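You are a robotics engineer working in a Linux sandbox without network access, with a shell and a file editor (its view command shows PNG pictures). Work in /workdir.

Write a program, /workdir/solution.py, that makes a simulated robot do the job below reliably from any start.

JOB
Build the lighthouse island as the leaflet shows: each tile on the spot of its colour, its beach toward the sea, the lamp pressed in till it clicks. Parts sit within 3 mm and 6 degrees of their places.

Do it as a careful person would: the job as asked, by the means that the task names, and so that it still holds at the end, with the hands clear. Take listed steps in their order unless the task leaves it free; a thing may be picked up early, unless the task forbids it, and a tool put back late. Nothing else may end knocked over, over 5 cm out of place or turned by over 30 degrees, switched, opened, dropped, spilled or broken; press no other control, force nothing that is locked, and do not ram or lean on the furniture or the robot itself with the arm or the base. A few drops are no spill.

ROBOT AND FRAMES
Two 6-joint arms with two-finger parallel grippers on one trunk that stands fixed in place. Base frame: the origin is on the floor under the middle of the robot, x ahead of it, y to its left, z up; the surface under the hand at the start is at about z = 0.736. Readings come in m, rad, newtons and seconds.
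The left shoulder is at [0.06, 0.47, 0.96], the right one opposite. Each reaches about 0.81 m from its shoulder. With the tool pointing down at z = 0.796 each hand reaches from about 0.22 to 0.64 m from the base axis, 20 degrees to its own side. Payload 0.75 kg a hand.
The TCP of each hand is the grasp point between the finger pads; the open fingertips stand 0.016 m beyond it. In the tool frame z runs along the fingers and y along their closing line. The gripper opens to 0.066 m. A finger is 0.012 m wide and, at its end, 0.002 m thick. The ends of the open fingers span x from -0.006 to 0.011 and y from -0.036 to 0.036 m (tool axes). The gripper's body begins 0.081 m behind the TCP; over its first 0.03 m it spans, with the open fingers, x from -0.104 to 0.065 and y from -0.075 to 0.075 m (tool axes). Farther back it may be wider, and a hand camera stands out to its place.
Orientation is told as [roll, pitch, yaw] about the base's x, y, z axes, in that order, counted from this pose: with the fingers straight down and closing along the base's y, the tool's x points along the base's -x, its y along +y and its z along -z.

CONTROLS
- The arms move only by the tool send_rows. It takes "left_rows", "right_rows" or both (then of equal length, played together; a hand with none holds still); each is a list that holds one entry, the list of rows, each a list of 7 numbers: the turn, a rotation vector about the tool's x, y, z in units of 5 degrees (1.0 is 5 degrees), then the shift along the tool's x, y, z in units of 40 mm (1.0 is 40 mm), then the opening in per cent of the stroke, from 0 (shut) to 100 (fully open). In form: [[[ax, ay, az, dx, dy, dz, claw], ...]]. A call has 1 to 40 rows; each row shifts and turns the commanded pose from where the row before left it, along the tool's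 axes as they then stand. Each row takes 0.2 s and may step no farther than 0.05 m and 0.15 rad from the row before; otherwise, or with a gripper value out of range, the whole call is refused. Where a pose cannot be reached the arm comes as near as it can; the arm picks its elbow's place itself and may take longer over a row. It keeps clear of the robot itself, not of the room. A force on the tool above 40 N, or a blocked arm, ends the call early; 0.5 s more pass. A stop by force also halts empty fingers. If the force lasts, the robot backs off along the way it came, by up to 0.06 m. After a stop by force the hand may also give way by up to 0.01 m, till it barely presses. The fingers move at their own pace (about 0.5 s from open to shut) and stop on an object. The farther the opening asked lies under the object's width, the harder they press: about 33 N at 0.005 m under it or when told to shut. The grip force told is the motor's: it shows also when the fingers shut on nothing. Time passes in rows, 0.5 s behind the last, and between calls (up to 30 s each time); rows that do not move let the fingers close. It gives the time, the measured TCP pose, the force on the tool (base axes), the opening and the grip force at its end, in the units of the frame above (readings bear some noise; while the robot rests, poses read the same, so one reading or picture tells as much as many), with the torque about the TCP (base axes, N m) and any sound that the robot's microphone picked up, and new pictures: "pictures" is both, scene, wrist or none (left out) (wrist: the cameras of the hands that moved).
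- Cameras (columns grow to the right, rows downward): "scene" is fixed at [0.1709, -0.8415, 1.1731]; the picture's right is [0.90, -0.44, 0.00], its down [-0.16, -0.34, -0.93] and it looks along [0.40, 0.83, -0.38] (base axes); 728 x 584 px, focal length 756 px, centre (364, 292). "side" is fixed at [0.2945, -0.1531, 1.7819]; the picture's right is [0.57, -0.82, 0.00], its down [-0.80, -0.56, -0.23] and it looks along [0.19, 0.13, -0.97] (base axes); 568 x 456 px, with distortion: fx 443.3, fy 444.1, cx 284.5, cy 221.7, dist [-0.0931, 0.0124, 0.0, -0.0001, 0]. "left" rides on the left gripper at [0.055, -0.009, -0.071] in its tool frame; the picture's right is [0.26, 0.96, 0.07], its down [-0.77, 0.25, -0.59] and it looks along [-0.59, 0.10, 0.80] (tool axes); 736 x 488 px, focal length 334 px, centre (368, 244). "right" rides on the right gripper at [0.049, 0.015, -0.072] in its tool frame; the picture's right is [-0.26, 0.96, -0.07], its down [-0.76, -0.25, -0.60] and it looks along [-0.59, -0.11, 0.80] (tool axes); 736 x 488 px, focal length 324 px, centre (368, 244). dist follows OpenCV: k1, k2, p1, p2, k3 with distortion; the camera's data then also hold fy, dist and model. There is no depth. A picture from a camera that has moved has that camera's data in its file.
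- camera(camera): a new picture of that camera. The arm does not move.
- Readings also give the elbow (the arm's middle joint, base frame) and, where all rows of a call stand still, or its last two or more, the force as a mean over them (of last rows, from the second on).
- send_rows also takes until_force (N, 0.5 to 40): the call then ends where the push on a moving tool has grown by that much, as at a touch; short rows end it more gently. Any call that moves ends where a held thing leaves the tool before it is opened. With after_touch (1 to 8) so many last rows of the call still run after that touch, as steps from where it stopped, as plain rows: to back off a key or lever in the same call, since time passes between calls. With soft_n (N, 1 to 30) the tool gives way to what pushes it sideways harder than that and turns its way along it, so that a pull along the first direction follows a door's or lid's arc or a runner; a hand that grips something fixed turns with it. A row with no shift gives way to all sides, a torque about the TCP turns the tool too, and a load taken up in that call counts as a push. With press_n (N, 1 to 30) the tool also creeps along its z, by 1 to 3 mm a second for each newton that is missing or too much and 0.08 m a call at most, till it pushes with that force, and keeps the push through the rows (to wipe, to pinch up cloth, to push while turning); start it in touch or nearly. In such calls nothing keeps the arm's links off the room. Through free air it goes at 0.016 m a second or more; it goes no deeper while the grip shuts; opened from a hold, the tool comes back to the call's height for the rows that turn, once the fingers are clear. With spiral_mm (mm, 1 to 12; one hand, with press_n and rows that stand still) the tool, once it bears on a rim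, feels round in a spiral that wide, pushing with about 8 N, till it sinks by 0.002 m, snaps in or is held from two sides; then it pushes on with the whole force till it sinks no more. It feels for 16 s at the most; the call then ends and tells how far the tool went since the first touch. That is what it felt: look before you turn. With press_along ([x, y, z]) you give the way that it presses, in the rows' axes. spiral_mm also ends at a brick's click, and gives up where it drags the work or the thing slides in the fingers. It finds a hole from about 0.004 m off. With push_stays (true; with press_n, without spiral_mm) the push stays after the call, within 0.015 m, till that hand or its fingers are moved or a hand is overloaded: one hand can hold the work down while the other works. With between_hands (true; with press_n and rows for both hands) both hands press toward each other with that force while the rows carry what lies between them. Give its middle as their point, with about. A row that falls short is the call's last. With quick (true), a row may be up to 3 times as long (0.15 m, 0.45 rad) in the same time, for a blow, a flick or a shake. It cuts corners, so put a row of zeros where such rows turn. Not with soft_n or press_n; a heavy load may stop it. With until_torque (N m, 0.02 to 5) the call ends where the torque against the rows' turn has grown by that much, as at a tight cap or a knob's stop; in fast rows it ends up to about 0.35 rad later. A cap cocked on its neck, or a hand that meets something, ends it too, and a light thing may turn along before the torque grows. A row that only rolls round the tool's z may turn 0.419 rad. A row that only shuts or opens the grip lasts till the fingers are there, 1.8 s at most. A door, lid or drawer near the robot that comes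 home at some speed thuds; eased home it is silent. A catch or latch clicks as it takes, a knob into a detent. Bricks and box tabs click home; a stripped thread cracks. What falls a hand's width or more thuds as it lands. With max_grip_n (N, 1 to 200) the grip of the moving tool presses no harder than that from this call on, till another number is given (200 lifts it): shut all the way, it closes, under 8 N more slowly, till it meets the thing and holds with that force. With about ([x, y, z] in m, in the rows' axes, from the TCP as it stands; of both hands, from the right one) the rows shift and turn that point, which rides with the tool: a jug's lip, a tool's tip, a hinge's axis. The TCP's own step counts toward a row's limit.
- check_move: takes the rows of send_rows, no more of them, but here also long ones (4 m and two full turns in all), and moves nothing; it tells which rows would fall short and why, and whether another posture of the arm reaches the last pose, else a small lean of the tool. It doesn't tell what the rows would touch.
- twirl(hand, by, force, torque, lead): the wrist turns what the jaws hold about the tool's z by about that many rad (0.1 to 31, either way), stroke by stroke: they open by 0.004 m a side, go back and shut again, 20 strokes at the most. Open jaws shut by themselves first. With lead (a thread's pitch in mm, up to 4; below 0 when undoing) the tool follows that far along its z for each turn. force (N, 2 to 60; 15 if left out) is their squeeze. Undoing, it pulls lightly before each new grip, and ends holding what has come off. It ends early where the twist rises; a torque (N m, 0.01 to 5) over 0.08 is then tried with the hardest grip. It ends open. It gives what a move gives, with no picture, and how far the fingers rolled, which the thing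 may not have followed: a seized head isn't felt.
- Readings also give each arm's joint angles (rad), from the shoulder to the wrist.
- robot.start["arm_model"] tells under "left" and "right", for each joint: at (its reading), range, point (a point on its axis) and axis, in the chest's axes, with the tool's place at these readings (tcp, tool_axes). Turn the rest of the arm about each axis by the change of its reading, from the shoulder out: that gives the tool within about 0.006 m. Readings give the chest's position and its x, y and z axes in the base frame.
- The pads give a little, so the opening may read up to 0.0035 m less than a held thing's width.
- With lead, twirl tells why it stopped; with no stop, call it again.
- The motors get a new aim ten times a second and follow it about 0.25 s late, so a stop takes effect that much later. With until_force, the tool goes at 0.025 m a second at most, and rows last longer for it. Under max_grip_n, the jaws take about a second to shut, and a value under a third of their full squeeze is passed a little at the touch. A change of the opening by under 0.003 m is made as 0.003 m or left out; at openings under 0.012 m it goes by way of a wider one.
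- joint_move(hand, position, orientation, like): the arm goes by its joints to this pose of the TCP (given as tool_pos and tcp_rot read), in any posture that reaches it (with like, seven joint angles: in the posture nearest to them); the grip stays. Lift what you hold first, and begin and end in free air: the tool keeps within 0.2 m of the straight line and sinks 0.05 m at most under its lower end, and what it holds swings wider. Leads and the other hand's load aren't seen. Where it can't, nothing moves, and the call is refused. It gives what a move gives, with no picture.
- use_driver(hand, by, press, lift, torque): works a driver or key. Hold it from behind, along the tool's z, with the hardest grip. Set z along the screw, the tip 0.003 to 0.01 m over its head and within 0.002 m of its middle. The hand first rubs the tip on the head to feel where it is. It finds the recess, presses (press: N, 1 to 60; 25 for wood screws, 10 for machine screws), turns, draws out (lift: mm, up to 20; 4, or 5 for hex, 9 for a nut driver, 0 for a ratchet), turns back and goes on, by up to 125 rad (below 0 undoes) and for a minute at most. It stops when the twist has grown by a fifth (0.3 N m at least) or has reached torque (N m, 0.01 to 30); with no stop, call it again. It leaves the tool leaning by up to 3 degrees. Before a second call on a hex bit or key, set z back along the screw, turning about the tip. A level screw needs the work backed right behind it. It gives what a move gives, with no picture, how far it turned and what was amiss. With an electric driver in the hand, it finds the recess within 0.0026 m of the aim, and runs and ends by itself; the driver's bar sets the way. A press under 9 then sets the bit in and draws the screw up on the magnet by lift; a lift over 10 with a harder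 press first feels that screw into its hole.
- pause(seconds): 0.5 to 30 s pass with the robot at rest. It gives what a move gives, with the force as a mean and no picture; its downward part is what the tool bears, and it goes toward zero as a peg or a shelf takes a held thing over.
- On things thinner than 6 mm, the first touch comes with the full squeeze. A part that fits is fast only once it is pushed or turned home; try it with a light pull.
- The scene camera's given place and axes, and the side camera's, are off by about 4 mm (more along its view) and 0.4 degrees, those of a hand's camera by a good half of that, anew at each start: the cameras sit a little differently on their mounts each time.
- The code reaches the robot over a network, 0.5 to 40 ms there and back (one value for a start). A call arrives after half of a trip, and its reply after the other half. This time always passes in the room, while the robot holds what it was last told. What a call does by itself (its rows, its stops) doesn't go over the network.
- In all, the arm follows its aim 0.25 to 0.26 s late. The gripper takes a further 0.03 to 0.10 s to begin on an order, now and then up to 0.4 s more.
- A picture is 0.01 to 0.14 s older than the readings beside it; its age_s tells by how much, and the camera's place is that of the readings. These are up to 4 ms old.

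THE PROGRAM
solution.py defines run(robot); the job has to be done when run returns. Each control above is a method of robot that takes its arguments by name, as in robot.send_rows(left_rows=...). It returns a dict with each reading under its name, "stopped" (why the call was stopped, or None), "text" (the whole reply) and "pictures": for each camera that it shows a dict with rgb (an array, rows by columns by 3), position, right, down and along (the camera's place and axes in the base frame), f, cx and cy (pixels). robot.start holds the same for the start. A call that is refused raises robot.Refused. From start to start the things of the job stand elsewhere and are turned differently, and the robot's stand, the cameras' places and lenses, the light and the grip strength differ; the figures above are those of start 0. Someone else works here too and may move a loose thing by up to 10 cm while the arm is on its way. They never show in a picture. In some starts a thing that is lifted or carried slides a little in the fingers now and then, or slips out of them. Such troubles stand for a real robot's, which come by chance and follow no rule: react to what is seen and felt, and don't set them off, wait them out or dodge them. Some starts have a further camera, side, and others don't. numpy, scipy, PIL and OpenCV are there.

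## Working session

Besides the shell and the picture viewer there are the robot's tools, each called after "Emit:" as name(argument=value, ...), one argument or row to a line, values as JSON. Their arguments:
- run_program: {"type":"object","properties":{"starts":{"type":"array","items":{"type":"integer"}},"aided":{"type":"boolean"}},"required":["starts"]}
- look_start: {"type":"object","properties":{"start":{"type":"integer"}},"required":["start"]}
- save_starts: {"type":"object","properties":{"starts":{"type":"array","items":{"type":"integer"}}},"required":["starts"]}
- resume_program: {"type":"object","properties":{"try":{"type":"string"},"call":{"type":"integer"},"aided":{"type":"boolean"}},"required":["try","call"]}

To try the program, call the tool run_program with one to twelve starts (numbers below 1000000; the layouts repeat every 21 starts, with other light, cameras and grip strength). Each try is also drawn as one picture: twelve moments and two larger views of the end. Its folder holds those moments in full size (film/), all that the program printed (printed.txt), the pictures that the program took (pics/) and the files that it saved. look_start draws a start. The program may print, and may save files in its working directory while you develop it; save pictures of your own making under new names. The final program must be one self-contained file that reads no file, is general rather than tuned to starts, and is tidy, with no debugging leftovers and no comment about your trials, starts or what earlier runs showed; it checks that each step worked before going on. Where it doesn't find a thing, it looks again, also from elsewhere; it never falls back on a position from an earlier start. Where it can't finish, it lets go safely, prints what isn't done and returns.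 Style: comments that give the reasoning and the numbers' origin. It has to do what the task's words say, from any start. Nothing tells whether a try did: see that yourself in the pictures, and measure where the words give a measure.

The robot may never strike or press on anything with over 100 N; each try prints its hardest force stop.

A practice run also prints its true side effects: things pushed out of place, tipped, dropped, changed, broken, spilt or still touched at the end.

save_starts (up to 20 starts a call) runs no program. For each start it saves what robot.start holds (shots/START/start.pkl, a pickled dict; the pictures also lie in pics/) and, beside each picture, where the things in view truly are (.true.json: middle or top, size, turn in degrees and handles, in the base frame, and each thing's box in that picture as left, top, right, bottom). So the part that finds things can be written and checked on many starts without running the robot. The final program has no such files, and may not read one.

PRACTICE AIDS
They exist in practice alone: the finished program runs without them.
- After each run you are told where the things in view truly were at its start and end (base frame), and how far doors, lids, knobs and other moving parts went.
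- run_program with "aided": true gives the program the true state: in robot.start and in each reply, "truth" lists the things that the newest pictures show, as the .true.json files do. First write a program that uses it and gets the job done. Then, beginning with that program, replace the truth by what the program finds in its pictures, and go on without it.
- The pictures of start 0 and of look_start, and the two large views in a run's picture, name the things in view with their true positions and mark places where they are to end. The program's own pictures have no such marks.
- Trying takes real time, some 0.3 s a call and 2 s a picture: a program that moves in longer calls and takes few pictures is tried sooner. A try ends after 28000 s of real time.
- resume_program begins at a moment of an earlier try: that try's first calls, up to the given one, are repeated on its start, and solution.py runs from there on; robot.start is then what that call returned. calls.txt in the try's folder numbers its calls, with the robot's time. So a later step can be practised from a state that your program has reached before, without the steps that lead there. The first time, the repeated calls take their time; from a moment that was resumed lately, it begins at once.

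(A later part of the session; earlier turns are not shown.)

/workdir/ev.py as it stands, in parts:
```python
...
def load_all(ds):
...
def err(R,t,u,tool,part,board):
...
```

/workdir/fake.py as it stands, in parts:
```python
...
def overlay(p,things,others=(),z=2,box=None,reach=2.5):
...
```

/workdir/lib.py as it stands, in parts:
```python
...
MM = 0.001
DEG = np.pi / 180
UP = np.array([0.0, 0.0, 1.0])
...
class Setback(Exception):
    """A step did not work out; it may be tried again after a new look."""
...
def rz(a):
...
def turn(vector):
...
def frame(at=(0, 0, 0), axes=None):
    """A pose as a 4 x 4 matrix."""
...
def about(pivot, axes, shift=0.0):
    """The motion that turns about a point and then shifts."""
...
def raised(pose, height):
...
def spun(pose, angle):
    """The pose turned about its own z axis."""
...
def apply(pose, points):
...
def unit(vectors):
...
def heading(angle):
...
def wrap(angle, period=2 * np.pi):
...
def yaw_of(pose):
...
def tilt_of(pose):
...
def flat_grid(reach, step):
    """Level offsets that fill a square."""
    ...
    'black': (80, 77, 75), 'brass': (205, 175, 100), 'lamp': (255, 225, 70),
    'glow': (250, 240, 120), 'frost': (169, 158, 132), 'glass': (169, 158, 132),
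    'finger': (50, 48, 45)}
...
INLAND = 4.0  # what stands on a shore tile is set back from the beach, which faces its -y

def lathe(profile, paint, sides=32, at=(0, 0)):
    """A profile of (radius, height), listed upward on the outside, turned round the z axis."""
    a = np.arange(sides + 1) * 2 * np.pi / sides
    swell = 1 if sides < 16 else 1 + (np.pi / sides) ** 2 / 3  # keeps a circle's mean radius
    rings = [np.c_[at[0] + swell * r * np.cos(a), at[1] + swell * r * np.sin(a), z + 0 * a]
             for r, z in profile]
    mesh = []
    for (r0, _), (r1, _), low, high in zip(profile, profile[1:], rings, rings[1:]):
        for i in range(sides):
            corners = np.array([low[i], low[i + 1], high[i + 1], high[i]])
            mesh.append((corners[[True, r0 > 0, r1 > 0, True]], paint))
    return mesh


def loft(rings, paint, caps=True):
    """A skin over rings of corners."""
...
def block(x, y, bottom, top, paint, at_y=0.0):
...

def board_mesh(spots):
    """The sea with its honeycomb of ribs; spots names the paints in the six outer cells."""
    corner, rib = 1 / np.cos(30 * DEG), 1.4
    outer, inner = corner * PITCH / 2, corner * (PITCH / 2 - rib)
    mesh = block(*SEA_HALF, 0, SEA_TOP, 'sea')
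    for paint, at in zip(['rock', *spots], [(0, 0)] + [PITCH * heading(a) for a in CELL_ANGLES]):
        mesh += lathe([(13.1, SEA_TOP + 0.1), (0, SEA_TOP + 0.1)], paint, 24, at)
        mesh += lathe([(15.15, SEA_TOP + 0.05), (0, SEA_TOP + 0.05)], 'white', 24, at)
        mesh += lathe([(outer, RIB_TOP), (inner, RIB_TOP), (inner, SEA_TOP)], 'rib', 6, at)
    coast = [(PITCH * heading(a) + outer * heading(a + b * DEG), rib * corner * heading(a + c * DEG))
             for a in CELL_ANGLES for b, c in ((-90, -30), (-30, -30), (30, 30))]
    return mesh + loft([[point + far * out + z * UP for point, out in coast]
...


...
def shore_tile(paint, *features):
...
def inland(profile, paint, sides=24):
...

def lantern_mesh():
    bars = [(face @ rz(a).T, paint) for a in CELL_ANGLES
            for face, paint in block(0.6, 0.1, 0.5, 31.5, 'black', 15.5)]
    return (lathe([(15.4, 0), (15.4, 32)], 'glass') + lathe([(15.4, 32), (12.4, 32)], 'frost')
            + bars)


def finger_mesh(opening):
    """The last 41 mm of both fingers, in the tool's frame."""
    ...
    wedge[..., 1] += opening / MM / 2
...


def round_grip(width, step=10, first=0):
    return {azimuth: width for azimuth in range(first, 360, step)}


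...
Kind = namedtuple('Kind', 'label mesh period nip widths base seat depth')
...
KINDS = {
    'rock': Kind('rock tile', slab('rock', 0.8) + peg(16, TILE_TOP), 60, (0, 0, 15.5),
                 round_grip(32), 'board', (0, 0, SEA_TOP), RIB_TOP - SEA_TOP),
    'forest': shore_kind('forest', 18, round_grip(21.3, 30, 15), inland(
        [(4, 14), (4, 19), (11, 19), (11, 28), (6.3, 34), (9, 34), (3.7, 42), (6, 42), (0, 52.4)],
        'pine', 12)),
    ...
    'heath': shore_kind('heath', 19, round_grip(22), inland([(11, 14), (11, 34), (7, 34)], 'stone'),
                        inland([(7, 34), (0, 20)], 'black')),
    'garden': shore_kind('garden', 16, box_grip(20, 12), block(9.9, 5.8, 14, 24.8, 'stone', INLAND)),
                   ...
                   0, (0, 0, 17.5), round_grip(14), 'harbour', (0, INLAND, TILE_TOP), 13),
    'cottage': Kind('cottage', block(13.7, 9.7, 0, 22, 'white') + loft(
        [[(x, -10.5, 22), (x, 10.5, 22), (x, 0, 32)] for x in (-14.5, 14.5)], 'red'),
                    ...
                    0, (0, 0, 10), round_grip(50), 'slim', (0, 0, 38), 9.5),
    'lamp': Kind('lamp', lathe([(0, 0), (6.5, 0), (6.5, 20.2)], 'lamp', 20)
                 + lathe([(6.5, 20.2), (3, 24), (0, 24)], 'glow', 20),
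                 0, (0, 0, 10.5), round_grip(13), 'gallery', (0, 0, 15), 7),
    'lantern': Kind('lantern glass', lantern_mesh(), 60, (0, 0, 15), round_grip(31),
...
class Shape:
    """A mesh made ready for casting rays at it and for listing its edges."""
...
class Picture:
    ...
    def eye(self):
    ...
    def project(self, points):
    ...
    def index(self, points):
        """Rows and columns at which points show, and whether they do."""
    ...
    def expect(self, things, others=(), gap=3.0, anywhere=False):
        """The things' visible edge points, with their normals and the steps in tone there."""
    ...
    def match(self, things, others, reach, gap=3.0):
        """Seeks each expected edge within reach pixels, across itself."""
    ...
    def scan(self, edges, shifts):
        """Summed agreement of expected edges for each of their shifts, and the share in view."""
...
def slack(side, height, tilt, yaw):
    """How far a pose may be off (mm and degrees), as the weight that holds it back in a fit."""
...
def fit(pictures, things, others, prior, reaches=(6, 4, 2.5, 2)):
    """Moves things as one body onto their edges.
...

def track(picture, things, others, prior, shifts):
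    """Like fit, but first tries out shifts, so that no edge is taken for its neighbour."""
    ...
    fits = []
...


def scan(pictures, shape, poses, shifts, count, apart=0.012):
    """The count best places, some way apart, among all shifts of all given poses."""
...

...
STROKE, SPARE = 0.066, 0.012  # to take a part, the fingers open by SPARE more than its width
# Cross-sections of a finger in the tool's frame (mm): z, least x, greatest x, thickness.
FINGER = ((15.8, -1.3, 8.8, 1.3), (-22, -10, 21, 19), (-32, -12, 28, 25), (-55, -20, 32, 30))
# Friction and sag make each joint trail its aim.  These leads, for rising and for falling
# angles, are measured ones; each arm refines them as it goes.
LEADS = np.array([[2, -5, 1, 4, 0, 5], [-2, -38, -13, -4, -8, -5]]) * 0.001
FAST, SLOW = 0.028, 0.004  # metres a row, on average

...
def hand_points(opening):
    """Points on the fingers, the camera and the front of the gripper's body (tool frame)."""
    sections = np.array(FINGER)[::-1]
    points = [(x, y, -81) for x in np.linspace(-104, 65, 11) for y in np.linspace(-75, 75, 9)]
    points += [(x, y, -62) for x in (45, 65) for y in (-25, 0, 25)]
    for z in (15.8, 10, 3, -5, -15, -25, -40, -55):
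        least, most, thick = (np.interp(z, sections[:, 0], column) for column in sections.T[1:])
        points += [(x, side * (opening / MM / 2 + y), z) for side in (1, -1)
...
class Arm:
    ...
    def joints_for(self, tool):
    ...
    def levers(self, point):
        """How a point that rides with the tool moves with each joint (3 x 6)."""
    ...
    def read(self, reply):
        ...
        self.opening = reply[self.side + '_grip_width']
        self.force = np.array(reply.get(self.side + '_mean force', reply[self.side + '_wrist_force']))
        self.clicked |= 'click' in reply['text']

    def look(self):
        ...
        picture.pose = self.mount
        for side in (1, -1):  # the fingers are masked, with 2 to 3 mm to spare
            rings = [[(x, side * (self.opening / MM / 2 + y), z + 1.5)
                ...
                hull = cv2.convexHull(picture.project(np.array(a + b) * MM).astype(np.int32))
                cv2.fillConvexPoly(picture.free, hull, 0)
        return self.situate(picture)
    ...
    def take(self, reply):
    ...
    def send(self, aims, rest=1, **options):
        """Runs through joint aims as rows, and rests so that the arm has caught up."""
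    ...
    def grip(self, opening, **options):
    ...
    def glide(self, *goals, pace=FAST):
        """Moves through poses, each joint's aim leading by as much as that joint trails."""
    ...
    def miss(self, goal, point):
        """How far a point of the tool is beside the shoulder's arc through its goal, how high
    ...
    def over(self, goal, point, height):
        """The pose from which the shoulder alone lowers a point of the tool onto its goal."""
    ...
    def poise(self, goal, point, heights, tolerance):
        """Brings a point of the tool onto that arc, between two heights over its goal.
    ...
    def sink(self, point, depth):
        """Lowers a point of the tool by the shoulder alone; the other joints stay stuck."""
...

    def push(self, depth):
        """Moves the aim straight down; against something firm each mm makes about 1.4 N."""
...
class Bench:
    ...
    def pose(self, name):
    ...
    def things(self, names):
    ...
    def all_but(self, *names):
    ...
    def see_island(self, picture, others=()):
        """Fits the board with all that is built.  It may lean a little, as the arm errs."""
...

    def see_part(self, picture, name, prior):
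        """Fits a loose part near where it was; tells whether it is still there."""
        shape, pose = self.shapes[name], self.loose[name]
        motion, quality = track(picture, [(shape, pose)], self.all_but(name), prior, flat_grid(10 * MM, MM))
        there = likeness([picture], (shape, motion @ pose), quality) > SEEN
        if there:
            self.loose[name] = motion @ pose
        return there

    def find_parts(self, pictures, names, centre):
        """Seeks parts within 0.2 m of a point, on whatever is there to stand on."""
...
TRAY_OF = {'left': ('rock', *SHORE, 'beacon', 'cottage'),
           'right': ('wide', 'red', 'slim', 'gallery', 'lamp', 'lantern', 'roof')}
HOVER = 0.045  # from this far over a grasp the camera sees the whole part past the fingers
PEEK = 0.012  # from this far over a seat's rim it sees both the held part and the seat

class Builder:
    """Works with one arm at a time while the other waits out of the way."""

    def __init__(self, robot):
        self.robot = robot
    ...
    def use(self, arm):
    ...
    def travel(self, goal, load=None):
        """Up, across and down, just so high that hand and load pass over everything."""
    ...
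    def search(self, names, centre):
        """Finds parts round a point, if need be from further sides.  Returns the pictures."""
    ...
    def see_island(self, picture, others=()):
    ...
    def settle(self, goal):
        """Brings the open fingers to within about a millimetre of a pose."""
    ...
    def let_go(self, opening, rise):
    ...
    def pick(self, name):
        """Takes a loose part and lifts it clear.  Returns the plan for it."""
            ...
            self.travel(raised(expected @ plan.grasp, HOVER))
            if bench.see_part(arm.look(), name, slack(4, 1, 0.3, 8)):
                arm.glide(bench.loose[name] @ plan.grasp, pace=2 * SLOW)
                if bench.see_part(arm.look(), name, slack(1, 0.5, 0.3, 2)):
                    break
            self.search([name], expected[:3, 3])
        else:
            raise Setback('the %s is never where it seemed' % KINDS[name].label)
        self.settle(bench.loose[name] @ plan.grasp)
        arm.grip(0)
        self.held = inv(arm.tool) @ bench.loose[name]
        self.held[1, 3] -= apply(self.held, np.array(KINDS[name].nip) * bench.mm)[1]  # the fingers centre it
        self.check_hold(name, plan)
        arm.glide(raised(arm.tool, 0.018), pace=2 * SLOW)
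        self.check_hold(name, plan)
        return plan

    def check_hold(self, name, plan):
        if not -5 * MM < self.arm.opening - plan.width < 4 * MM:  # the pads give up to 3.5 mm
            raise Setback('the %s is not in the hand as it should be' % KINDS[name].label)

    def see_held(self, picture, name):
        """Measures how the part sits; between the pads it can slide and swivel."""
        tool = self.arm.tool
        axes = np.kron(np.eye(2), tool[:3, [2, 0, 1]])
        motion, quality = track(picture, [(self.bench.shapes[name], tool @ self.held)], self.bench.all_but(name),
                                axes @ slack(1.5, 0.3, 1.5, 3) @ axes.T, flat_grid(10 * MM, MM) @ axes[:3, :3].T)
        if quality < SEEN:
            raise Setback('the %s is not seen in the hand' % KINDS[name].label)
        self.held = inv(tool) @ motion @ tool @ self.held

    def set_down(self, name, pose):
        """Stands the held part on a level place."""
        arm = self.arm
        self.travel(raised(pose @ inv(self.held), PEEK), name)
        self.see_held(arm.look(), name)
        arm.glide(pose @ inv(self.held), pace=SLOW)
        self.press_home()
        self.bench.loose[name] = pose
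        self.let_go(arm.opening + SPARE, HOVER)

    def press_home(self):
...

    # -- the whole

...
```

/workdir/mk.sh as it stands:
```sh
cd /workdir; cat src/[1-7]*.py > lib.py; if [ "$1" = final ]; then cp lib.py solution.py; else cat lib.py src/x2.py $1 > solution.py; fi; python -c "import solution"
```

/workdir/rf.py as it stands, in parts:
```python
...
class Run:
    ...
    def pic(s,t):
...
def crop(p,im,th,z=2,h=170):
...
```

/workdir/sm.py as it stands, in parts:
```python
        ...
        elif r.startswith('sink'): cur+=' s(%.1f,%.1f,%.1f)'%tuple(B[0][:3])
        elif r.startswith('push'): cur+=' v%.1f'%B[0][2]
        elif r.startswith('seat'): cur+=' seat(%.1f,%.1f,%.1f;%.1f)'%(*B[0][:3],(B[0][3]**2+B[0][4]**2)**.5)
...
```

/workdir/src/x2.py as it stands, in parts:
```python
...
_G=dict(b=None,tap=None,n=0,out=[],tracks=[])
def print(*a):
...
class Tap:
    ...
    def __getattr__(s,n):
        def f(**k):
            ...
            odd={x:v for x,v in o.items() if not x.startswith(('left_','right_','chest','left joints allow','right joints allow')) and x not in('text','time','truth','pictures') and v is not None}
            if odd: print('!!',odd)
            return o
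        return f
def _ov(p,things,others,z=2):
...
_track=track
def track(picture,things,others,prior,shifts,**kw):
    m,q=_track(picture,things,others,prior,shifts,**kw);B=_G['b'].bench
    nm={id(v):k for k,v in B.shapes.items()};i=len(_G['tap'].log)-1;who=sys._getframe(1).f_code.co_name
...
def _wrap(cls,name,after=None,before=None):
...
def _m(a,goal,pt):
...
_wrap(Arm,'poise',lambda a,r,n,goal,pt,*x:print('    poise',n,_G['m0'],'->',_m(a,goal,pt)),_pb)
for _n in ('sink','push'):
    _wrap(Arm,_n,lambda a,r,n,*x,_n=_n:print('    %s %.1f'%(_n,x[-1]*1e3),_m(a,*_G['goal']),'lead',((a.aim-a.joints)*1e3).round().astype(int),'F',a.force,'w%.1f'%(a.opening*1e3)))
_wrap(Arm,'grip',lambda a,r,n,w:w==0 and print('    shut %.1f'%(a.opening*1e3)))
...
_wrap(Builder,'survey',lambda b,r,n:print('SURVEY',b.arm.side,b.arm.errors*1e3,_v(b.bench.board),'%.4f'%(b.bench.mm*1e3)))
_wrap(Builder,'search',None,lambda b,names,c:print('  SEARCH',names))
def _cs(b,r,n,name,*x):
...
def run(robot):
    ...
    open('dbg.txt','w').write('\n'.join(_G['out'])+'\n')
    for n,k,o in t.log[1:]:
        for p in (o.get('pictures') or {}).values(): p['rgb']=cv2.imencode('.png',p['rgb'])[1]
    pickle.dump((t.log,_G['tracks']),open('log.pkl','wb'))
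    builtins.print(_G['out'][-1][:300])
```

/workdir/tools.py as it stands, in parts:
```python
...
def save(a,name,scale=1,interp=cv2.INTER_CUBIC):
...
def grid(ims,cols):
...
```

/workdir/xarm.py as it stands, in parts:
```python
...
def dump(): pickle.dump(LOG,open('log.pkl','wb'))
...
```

View /workdir/tmp/a.png

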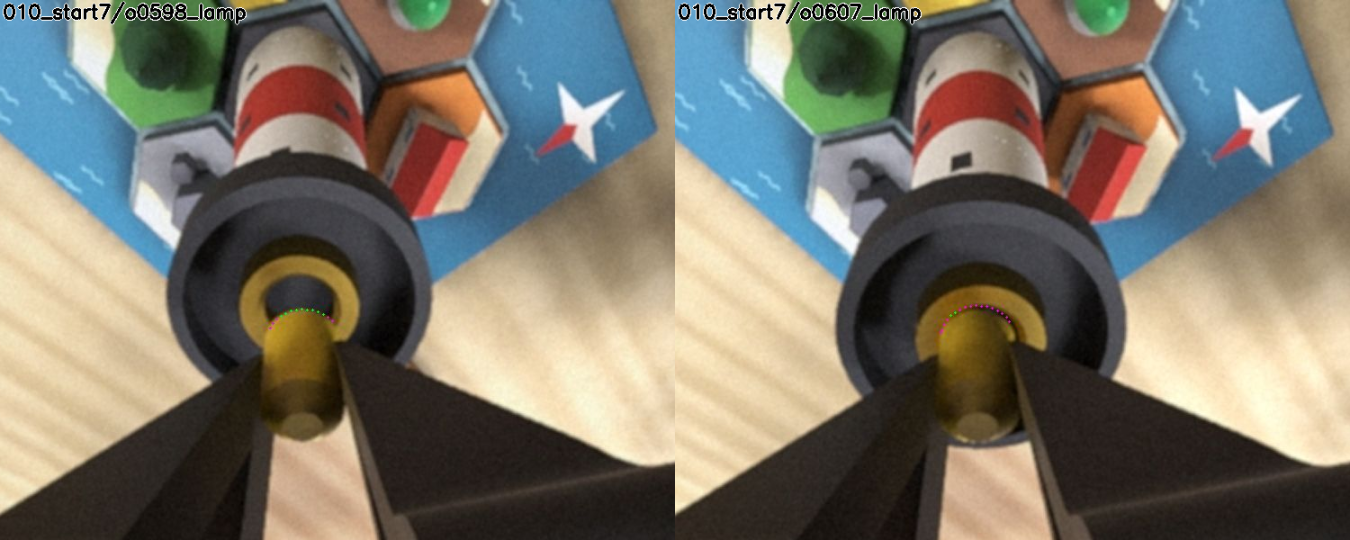

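```bash
cd /workdir && export OMP_NUM_THREADS=1 && cp -r src src_v1 && cat > ed.py <<'E'
def sub(f,a,b,n=1):
    p='/workdir/src/'+[x for x in __import__('os').listdir('/workdir/src') if x.startswith(f)][0];s=open(p).read()
    assert s.count(a)>=1 and (n==0 or s.count(a)==n),(f,s.count(a),a[:60]);open(p,'w').write(s.replace(a,b))
def between(f,a,z,b):
    p='/workdir/src/'+[x for x in __import__('os').listdir('/workdir/src') if x.startswith(f)][0];s=open(p).read()
    assert s.count(a)==1,(f,s.count(a),a);i=s.index(a);j=s.index(z,i+1) if z else len(s);open(p,'w').write(s[:i]+b+s[j:])
E
python - <<'E'
from ed import *
sub('20',"'glow': (250, 240, 120)","'glow': (255, 240, 90)")
between('20',"    'lamp': Kind(","                 0, (0, 0, 10.5)","""    'lamp': Kind('lamp', lathe([(0, 0), (4.5, 0), (6.5, 2.6), (6.5, 20.4)], 'lamp', 20)
                 + lathe([(6.5, 20.4), (3, 24), (0, 24)], 'glow', 20),
""")
between('20',"def finger_mesh","def round_grip",'''def finger_rings(opening, spare=0.0):
    """The corners of both fingers' cross-sections, in the tool's frame."""
    rings = np.array([[(x, y + opening / MM / 2, z + 0.6 * spare) for x, y in (
        (least - spare, -0.6 * spare), (most + spare, -0.6 * spare),
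        (most + spare, thick + spare), (least - spare, thick + spare))]
        for z, least, most, thick in FINGER])
    return rings, rings[:, ::-1] * [1, -1, 1]


def finger_mesh(opening):
    return [face for rings in finger_rings(opening) for face in loft(rings, 'finger')]


''')
sub('20',"\n\n\ndef lathe(","""
# Cross-sections of a finger in the tool's frame: z, least x, greatest x, thickness.
FINGER = np.array([(-55, -20, 32, 30), (-32, -12, 28, 25), (-22, -8.9, 16.6, 17.1),
                   (15.8, -1.3, 8.8, 1.3)])


def lathe(""")
between('40',"# Cross-sections of a finger","# Friction and sag","")
sub('40',"    sections = np.array(FINGER)[::-1]\n","")
sub('40',"sections[:, 0], column) for column in sections.T[1:]","FINGER[:, 0], column) for column in FINGER.T[1:]")
between('40',"        for side in (1, -1):  # the fingers are masked","                cv2.fillConvexPoly","""        for rings in finger_rings(self.opening, spare=2.5):
            for section in zip(rings, rings[1:]):
                hull = cv2.convexHull(picture.project(np.vstack(section) * MM).astype(np.int32))
""")
sub('40',"FAST, SLOW =","STIFFNESS = np.array([155, 230, 430, 50, 95, 25])  # N m a radian, from pressing on a firm top\nFAST, SLOW =")
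sub('40',"        self.force = np.array(reply.get(self.side + '_mean force', reply[self.side + '_wrist_force']))\n        self.clicked |= 'click' in reply['text']\n",
 "        self.clicked |= any(sound in str(reply.get('heard')) for sound in ('click', 'snap'))\n")
between('40',"    def push(self",None,'''    def press(self, point, newtons, sideways=0.0, home=None):
        """Bears down with a point of the tool, from the joint angles home if given.

        The joints yield unequally, so an aim straight below would push a tower over.  Each is
        wound up by just its share of the force instead.
        """
        torques = self.levers(apply(self.tool, point)).T @ (sideways - newtons * UP)
        friction = (self.leads[0] - self.leads[1]) / 2 * [0, 1, 0, 0, 0, 0]
        aim = (self.joints if home is None else home) + self.leads.mean(0) + friction + torques / STIFFNESS
        self.send([(self.aim + aim) / 2, aim], rest=2)


''')
between('30',"def track(","def scan(pictures",'''def track(picture, things, others, prior, shifts, turns=()):
    """Like fit, but first tries out shifts, so that no edge is taken for its neighbour, and
    then turns (rotation vectors) if the fit is still poor."""
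    pivot = apply(things[0][1], things[0][0].middle)
    best, best_quality = fit([picture], things, others, prior)
    for vector in (np.zeros(3), *turns):
        start = about(pivot, turn(vector))
        edges = picture.expect([(shape, start @ pose) for shape, pose in things], others, gap=5)
        shift = shifts[picture.scan(edges, shifts)[0].argmax()]
        if norm(shift) > 1.5 * MM or vector.any():
            start = frame(shift) @ start
            motion, quality = fit([picture], [(shape, start @ pose) for shape, pose in things], others, prior)
            if quality > best_quality + 0.04:  # a surprise needs more than a chance lead
                best, best_quality = motion @ start, quality
        if best_quality > 0.5:
            break
    return best, best_quality


''')
E
sh mk.sh final; cat > ev2.py <<'E'
from ev import *
E=[]
for R,t,u,tool,p in load_all(sys.argv[1:]):
    board=u['m']@u['things'][0][1];n,q=t['things'][0]
    v=copy(p);v.free=np.ones_like(p.free);axes=np.kron(np.eye(2), tool[:3, [2, 0, 1]])
    oth=R.th(t['others'])+[(Shape(finger_mesh(p.opening+1.5*MM)),tool)]
    m,Q=track(v,R.th(t['things']),oth,t['prior'],flat_grid(10*MM,MM)@axes[:3,:3].T,[a*DEG*x for x in (UP,tool[:3,1]) for a in (-7,7)])
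    e0=err(R,t,u,tool,t['m']@q,board);e=err(R,t,u,tool,m@q,board);E.append(np.r_[e0,e,t['q']*10,Q*10])
    if n in('beacon','cottage','lamp','forest','heath') : print(R.d,t['i'],'%-7s q%.2f %.2f'%(n,t['q'],Q),e0,e)
    if (R.d,t['i']) in (('010_7',598),('010_7',290),('010_7',376),('010_3',149),('010_3',275),('010_0',391),('010_0',433),('010_3',249)):
        th=(R.B.shapes[n],m@q);lib.ims=getattr(lib,'ims',[])+[cv2.resize(crop(p,overlay(v,[th],oth),th,h=240),None,fx=.75,fy=.75,interpolation=cv2.INTER_AREA)]
print(np.mean(E,0),np.std(E,0));save(grid(lib.ims,4),'a')
E
python ev2.py 010_0 010_3 010_7
```

```text
010_0 101 heath   q0.62 0.58 [-0.1  0.4 -1.8  0.5 -0.6] [-0.1  0.4 -1.8  0.5 -0.5]
010_0 169 forest  q0.51 0.53 [-0.7  0.3  1.5  0.4  0.4] [-0.6  0.3  1.4  0.4  0.6]
010_0 284 beacon  q0.80 0.55 [-0.2 -0.2  1.5 -0.  -0.4] [-0.4 -0.1  1.6 -0.  -0.3]
010_0 314 cottage q0.53 0.54 [-0.  -1.   0.2  1.   0.5] [-1.1 -0.9  1.8  3.5  2.4]
010_3 121 forest  q0.55 0.54 [1.  0.5 1.  1.7 0.2] [1.1 0.5 0.9 1.7 0.2]
010_3 149 heath   q0.36 0.39 [-2.2  0.2 -2.   1.3  1.1] [-2.2  0.2 -2.   1.2  1.2]
010_3 275 beacon  q0.84 0.65 [ 2.5  0.8 -3.4  0.   1.8] [ 0.6  0.8 -0.5  0.   1.7]
010_3 361 beacon  q0.28 0.35 [ 2.  -0.1 -3.1  0.  -1.5] [-0.6  0.1  0.5  0.  -0.6]
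010_7 110 heath   q0.48 0.54 [-0.8  0.2 -1.9  1.2  0.9] [-1.   0.2 -1.7  0.9  0.4]
010_7 290 forest  q0.31 0.38 [-0.6  1.   1.6  0.8  0.6] [-0.6  1.   1.6  0.7  0.5]
010_7 329 forest  q0.33 0.41 [-1.9  0.2  1.  -0.1 -0.1] [-2.   0.2  1.  -0.1 -0.2]
010_7 355 beacon  q0.82 0.70 [ 0.2 -0.2  0.3 -0.   1. ] [-0.  -0.2  0.6 -0.   1. ]
010_7 376 cottage q0.37 0.43 [-0.4  0.   1.1  0.9 -0.4] [ 0.1  0.1  0.2  0.5 -0.8]
010_7 397 cottage q0.34 0.42 [1.3 0.6 0.2 0.4 1.2] [1.3 0.6 0.3 0.6 1.2]
010_7 422 cottage q0.65 0.59 [-1.3 -1.1  2.5  1.1 -0.7] [-0.6 -1.   1.4  1.  -0.2]
010_7 598 lamp    q0.50 0.33 [0. 0. 0. 0. 0.] [0. 0. 0. 0. 0.]
[-0.2  0.1  0.5  0.6  0.2 -0.4  0.1  0.7  0.6  0.3  5.5  5.4] [0.9 0.7 1.3 0.6 0.6 0.7 0.7 0.9 0.8 0.7 1.3 1. ]
```

View /workdir/tmp/a.png

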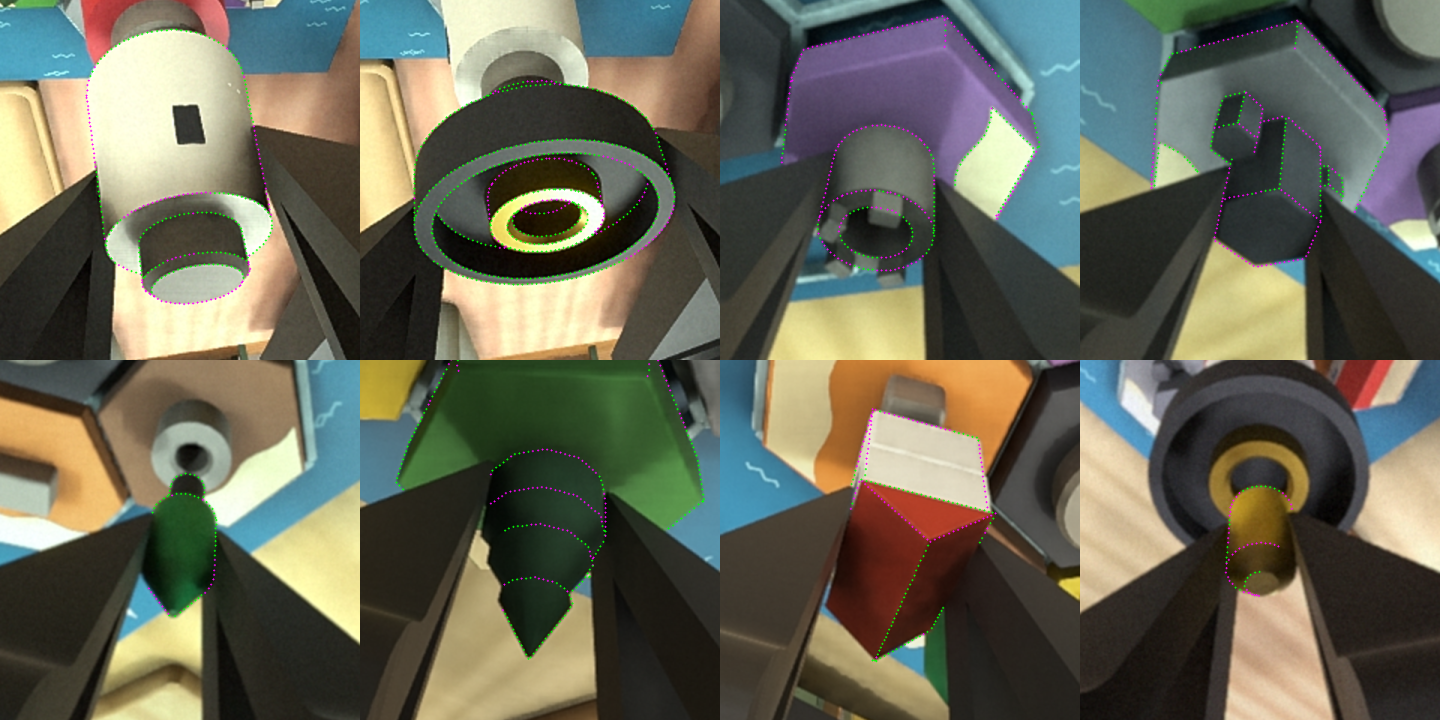

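```bash
cd /workdir && export OMP_NUM_THREADS=1 && cat > t10.py <<'E'
from rf import *
ims=[]
for d in ('010_0','010_7'):
    R=Run(d)
    T=[t for t in R.tracks if t['things'][0][0]=='heath']
    for t in (T[0],T[1],T[-1]):
        a,p=R.pic(t);q=t['m']@t['things'][0][1]
        g=np.stack(np.meshgrid(np.linspace(-15,15,301),np.linspace(19,-11,301),[39.]),-1)[:,:,0]
        px=p.project(apply(q,g*R.B.mm)).astype('f4');im=cv2.remap(p.rgb,px,None,cv2.INTER_CUBIC).copy()
        cv2.circle(im,(150,150),90,(255,0,0),1)
        for an in range(0,360,30): cv2.circle(im,(int(150+125*np.cos(an*DEG)),int(150-125*np.sin(an*DEG))),2,(255,255,0),-1)
        ims.append(im)
save(grid(ims,3),'a')
E
python t10.py
```

```text
(no output)
```

View /workdir/tmp/a.png

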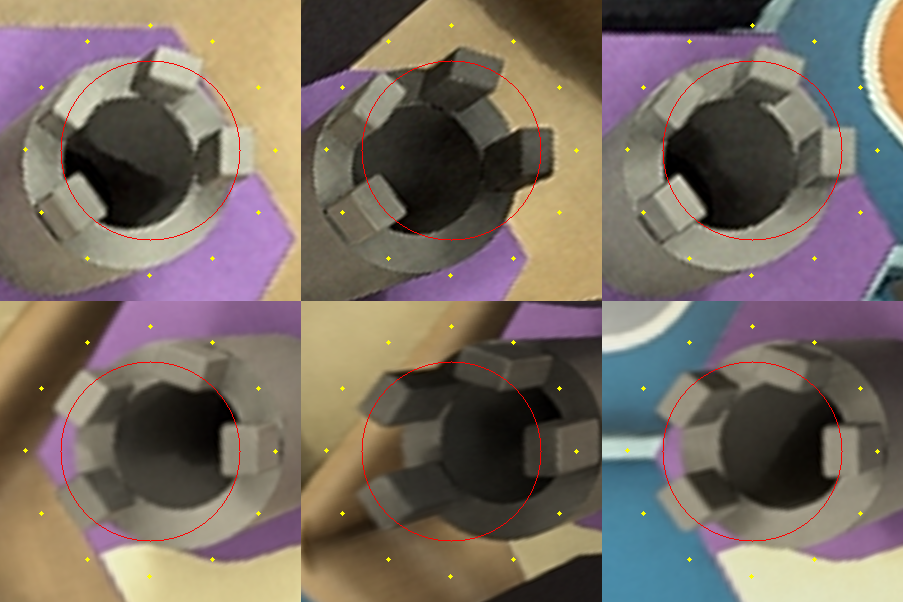

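```bash
cd /workdir && export OMP_NUM_THREADS=1 && cat > t11.py <<'E'
from rf import *
import sys
np.set_printoptions(precision=2)
def heath(v):
    r,h,ri,rm,a,b,top,y=v
    m=lathe([(r,14),(r,h),(ri,h)],'stone',24,(0,y))+lathe([(ri,h),(0,20)],'black',24,(0,y))
    m+=[(f@rz((an-90)*DEG).T+(0,y,0),p) for an in(0,72,144,216) for f,p in block(a,b,h,top,'stone',rm)]
    return shore_tile('heath',m)
def cottage(v):
    a,b,h,c,d,top=v
    return block(a,b,0,h,'white')+loft([[(x,-d,h),(x,d,h),(x,0,top)] for x in(-c,c)],'red')
def forest(v):
    r0,z0,z1,r1,z2,r2,r3,z3,r4,top=v
    return shore_tile('forest',inland([(4,14),(4,z0),(r0,z0),(r0,z1),(r1,z2),(r2,z2),(r3,z3),(r4,z3),(0,top)],'pine',12))
M=dict(heath=(heath,[11,34,7,8.8,2.5,1.8,39,4],[.3,1,.3,.3,.3,.3,1,.3]),cottage=(cottage,[13.7,9.7,22,14.5,10.5,32],[.4,.4,1,.4,.4,1]),
 forest=(forest,[11,19,28,6.3,34,9,3.7,42,6,52.4],[.4,1,1,.5,1,.5,.5,1,.5,1]))
for name in sys.argv[1:]:
    mesh,v,u=M[name];v=np.array(v,float);D=[]
    for d in ('010_0','010_3','010_7'):
        R=Run(d);T=[t for t in R.tracks if t['things'][0][0]==name and t['q']>.45 and t['who']=='see_part'][:3]
        D.append((R.B.mm/MM,[(R.pic(t)[1],t['m']@t['things'][0][1],[x for x in R.th(t['others']) if norm(x[1][:3,3]-t['things'][0][1][:3,3])<.07]) for t in T]))
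    def score(v):
        tot=[]
        for sc,L in D:
            S=Shape(mesh(v),sc)
            for p,q,o in L:
                m,_=fit([p],[(S,q)],o,slack(2,1 if name!='cottage' else .3,.5,2),(3,2))
                X=p.match([(S,m@q)],o,3);tot.append(np.mean(X.weights*np.exp(-(X.offsets/0.9)**2)))
        return np.mean(tot)
    b=b0=score(v)
    for st in (1,1,.5,.25):
        for k in range(len(v)):
            for sg in(1,-1):
                w=v.copy();w[k]+=sg*st*u[k];c=score(w)
                if c>b+.002: v,b=w,c;break
    print(name,v,b0,b)
E
(python t11.py heath > tmp/h.txt &  python t11.py cottage forest; wait; cat tmp/h.txt)
```

```text
cottage [13.8 10.3 22.  14.5 10.3 32. ] 0.5546191226132144 0.6082008530105874
forest [10.6  18.   28.    6.3  34.    9.    3.7  41.75  6.   52.4 ] 0.529079657696689 0.5675334313641481
heath [11.   34.    6.92  8.8   2.35  1.8  39.    3.85] 0.5599229494257291 0.576685345406495
```

```bash
cd /workdir && export OMP_NUM_THREADS=1 && python - <<'E'
from ed import *
sub('20',"[(4, 14), (4, 19), (11, 19), (11, 28),","[(4, 14), (4, 18), (10.7, 18), (10.7, 28),")
sub('20',"""inland([(7, 34), (0, 20)], 'black')),""","""inland([(7, 34), (0, 20)], 'black'),
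                        copies(block(2.4, 1.8, 34, 39, 'stone', 8.8), (-90, -18, 54, 126), INLAND)),""")
sub('20',"block(13.7, 9.7, 0, 22","block(13.9, 10.2, 0, 22")
between('20',"def lantern_mesh","def finger_rings",'''def lantern_mesh():
    return (lathe([(15.4, 0), (15.4, 32)], 'glass') + lathe([(15.4, 32), (12.4, 32)], 'frost')
            + copies(block(0.6, 0.1, 0.5, 31.5, 'black', 15.5), range(30, 360, 60)))


''')
sub('20',"def board_mesh(",'''def copies(mesh, angles, at_y=0.0):
    return [(face @ rz(a * DEG).T + (0, at_y, 0), paint) for a in angles for face, paint in mesh]


def board_mesh(''')
between('60',"    def see_part","    def find_parts",'''    def see_part(self, picture, name, prior):
        """Fits a loose part near where it was; tells whether it is still there."""
        motion, quality = track(picture, self.things([name]), self.all_but(name), prior, flat_grid(10 * MM, MM))
        if quality > STILL_THERE:
            self.loose[name] = motion @ self.loose[name]
        return quality > STILL_THERE

''')
sub('60',"TILTS =","STILL_THERE = 0.33  # of a part's edges 0.4 to 0.8 show; where it is not, up to 0.2 seem to\nTILTS =")
between('70',"            if bench.see_part(arm.look(), name, slack(4, 1, 0.3, 8)):","    # -- the whole",'''            if bench.see_part(arm.look(), name, slack(4, 1, 0.3, 8)):
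                break
            self.search([name], expected[:3, 3])
        else:
            raise Setback('the %s is never where it seemed' % KINDS[name].label)
        arm.glide(bench.loose[name] @ plan.grasp, pace=2 * SLOW)
        bench.see_part(arm.look(), name, slack(1, 0.5, 0.3, 2))  # may fail in the hand's shadow
        self.settle(bench.loose[name] @ plan.grasp)
        arm.grip(0, max_grip_n=15 if name == 'lantern' else 200)  # gently with the glass
        self.check_hold(name, plan)
        self.held = inv(arm.tool) @ bench.loose[name]
        self.held[1, 3] -= apply(self.held, np.array(KINDS[name].nip) * bench.mm)[1]  # the fingers centre it
        return plan

    def check_hold(self, name, plan):
        if not -5 * MM < self.arm.opening - plan.width < 4 * MM:  # the pads give up to 3.5 mm
            raise Setback('the %s is not in the hand as it should be' % KINDS[name].label)

    def see_held(self, picture, name):
        """Measures how the part sits; between the pads it can slide and swivel."""
        tool, view = self.arm.tool, copy(picture)
        view.free = np.ones_like(view.free)  # the mask would hide most of a small part
        fingers = Shape(finger_mesh(self.arm.opening + 1.5 * MM)), tool
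        axes = np.kron(np.eye(2), tool[:3, [2, 0, 1]])
        turns = [angle * DEG * axis for angle in (-7, 7, -15, 15) for axis in (tool[:3, 1], UP)]
        motion, quality = track(view, [(self.bench.shapes[name], tool @ self.held)],
                                [fingers, *self.bench.all_but(name)], axes @ slack(1.5, 0.5, 1.5, 3) @ axes.T,
                                flat_grid(10 * MM, MM) @ axes[:3, :3].T, turns)
        if quality > 0.25:  # in deep shadow the earlier measurement has to do
            self.held = inv(tool) @ motion @ tool @ self.held

    def set_down(self, name, pose):
        """Stands the held part on a level place."""
        arm = self.arm
        self.travel(raised(pose @ inv(self.held), PEEK), name)
        self.see_held(arm.look(), name)
        arm.glide(pose @ inv(self.held), pace=SLOW)
        self.press_home()
        self.bench.loose[name] = frame((arm.tool @ self.held)[:3, 3], pose[:3, :3])
        self.let_go(arm.opening + SPARE, HOVER)

    def press_home(self):
        """Bears down lightly till the held part sinks no more."""
        for _ in range(5):
            before = self.arm.tool[2, 3]
            self.arm.press(self.held[:3, 3], LIGHTLY)
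            if before - self.arm.tool[2, 3] < 0.8 * MM:
                return

    def line_up(self, name, plan, astray=0.0):
        """Sets the held part onto the mouth of its seat.  Returns the tool's pose at the seat."""
        arm, bench = self.arm, self.bench
        self.check_hold(name, plan)
        picture = arm.look()
        self.see_held(picture, name)
        self.see_island(picture, [(bench.shapes[name], arm.tool @ self.held)])
        goal = frame(astray) @ spun(bench.seat(name), plan.spin) @ inv(self.held)
        mouth, foot = raised(goal, KINDS[name].depth * bench.mm), self.held[:3, 3]
        arm.glide(arm.over(mouth, foot, 3.5 * MM), pace=SLOW)
        arm.poise(mouth, foot, (MM, 6 * MM), 0.6 * MM)
        arm.sink(foot, arm.miss(mouth, foot)[1] + 3 * MM)
        return goal

    def wiggle(self, level):
        """Leans on the part from all sides in turn, as its chamfers are too rough to slide by
        themselves.  Tells whether the tool has sunk to a level."""
        arm, home = self.arm, self.arm.joints
        for i in range(8):
            if arm.tool[2, 3] < level:
                break
            arm.press(self.held[:3, 3], LIGHTLY, min(i, 3.5) * heading(home[0] + (i - 1) * 144 * DEG), home)
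        return arm.tool[2, 3] < level

    def insert(self, name, plan):
        """Brings the held part all the way into its seat."""
        arm, depth = self.arm, KINDS[name].depth * self.bench.mm
        for attempt in range(6):
            # Should the pictures mislead, later tries feel round the place that they show.
            goal = self.line_up(name, plan, (attempt > 1) * 1.3 * MM * heading(attempt * 144 * DEG))
            if self.wiggle(goal[2, 3] + depth - 2.7 * MM):  # the chamfers end 2 mm down
                arm.glide(goal, pace=SLOW)
                self.press_home()
                if self.wiggle(goal[2, 3] + 3 * MM):
                    return
            arm.glide(raised(goal, depth + PEEK), pace=SLOW)
        raise Setback('the %s does not go in' % KINDS[name].label)

    def click_lamp(self):
        """Presses harder and harder, to a little over the 25 N that a push fit may take."""
        arm = self.arm
        start = arm.tool
        for newtons in range(6, 34, 3):
            if not arm.clicked:
                arm.press(self.held[:3, 3], newtons, home=arm.joints_for(raised(start, arm.tool[2, 3] - start[2, 3])))

    def place(self, name):
        """Fetches a part and sets it in.  Tells whether it sits in its seat."""
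        bench = self.bench
        self.use(self.arms['left' if name in TRAY_OF['left'] else 'right'])
        arm = self.arm
        plan = self.pick(name)
        arm.clicked = False
        arm.glide(raised(arm.tool, 0.018), pace=2 * SLOW)
        self.check_hold(name, plan)
        if plan.stopover is not None:
            self.set_down(name, spun(plan.stopover, plan.spin))
            return False
        rim = 22 if name == 'lantern' else KINDS[name].depth  # the glass goes over the lamp
        self.travel(raised(spun(bench.seat(name), plan.spin) @ inv(self.held), rim * bench.mm + PEEK), name)
        if name == 'lamp':  # its socket grips at once: lifting it again would lift the gallery
            self.line_up(name, plan)
            self.click_lamp()
        else:
            self.insert(name, plan)
        bench.loose[name] = arm.tool @ self.held
        self.let_go(plan.width + 0.8 * SPARE, 0.035)
        return self.check_seat(name, arm.look())

    def check_seat(self, name, picture):
        bench = self.bench
        self.see_island(picture, bench.things([name]))
        if not bench.see_part(picture, name, slack(2, 2, 3, 4)):
            raise Setback('the %s is not where it was let go' % KINDS[name].label)
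        seat, middle = bench.seat(name), bench.shapes[name].middle * UP
        off = inv(seat) @ bench.loose[name]
        gap, sight = apply(off, middle) - middle, unit(middle - apply(inv(seat), picture.eye))
        gap -= 0.6 * (gap @ sight) * sight  # one picture tells little about distance
        turned = 0 if name == 'lantern' or not KINDS[name].period else wrap(yaw_of(off), KINDS[name].period * DEG)
        if norm(gap) > 2.5 * MM or max(tilt_of(off), abs(turned)) > 5.5 * DEG:
            return False
        bench.built[name] = inv(bench.board) @ seat @ frame(gap * (0.5, 0.5, 0), rz(yaw_of(off)))
        del bench.loose[name]
        return True

''')
sub('70',"\n\n\nclass Builder","\nLIGHTLY = 4.0  # newtons: enough to move the shoulder, too little to shift a part in the grip\n\n\nclass Builder")
sub('x2',"for _n in ('sink','push'):\n    _wrap(Arm,_n,lambda a,r,n,*x,_n=_n:print('    %s %.1f'%(_n,x[-1]*1e3),_m(a,*_G['goal']),'lead',((a.aim-a.joints)*1e3).round().astype(int),'F',a.force,'w%.1f'%(a.opening*1e3)))",
 "for _n in ('sink','press'):\n    _wrap(Arm,_n,lambda a,r,n,*x,_n=_n:print('    %s %.1f'%(_n if len(x)<3 else 'sway',x[1]*(1e3 if _n=='sink' else 1)),_m(a,*_G['goal']),'lead',((a.aim-a.joints)*1e3).round().astype(int),'F',np.array(_G['tap'].log[-1][2][a.side+'_wrist_force'])@rz(a.joints[0]),'w%.1f'%(a.opening*1e3)))")
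sub('x2',"            if odd: print('!!',odd)\n","            if odd: print('!!',odd)\n            if o['time']>_G.get('cap',1500) or _G.get('bad',0)>_G.get('maxbad',4): raise RuntimeError('cap')\n")
sub('x2',"lambda b,names,c:print('  SEARCH',names))","lambda b,names,c:(print('  SEARCH',names),_G.update(bad=_G.get('bad',0)+(len(names)==1))))")
between('x2',"    for n,k,o in t.log[1:]:","    builtins.print","""    for n,k,o in t.log:
        for p in (o.get('pictures') or {}).values(): p['rgb']=cv2.imencode('.png',p['rgb'])[1]
    pickle.dump((t.log[0][2],{i:o for i,(n,k,o) in enumerate(t.log) if i and o.get('pictures')},_G['tracks'],[(n,k,{a:b for a,b in o.items() if a!='pictures'}) for n,k,o in t.log]),open('ext.pkl','wb'))
""")
sub('x2',"def track(picture,things,others,prior,shifts,**kw):\n    m,q=_track(picture,things,others,prior,shifts,**kw)","def track(picture,things,others,prior,*a,**kw):\n    m,q=_track(picture,things,others,prior,*a,**kw)")
E
sh mk.sh; sed -i "s/elif r.startswith('push'): cur+=' v%.1f'%B\[0\]\[2\]/elif r.startswith(('push','press','sway')): cur+=' %s%.1f'%('~' if r[0]=='s' else 'v',B[0][2])/" sm.py
```

```text
(no output)
```

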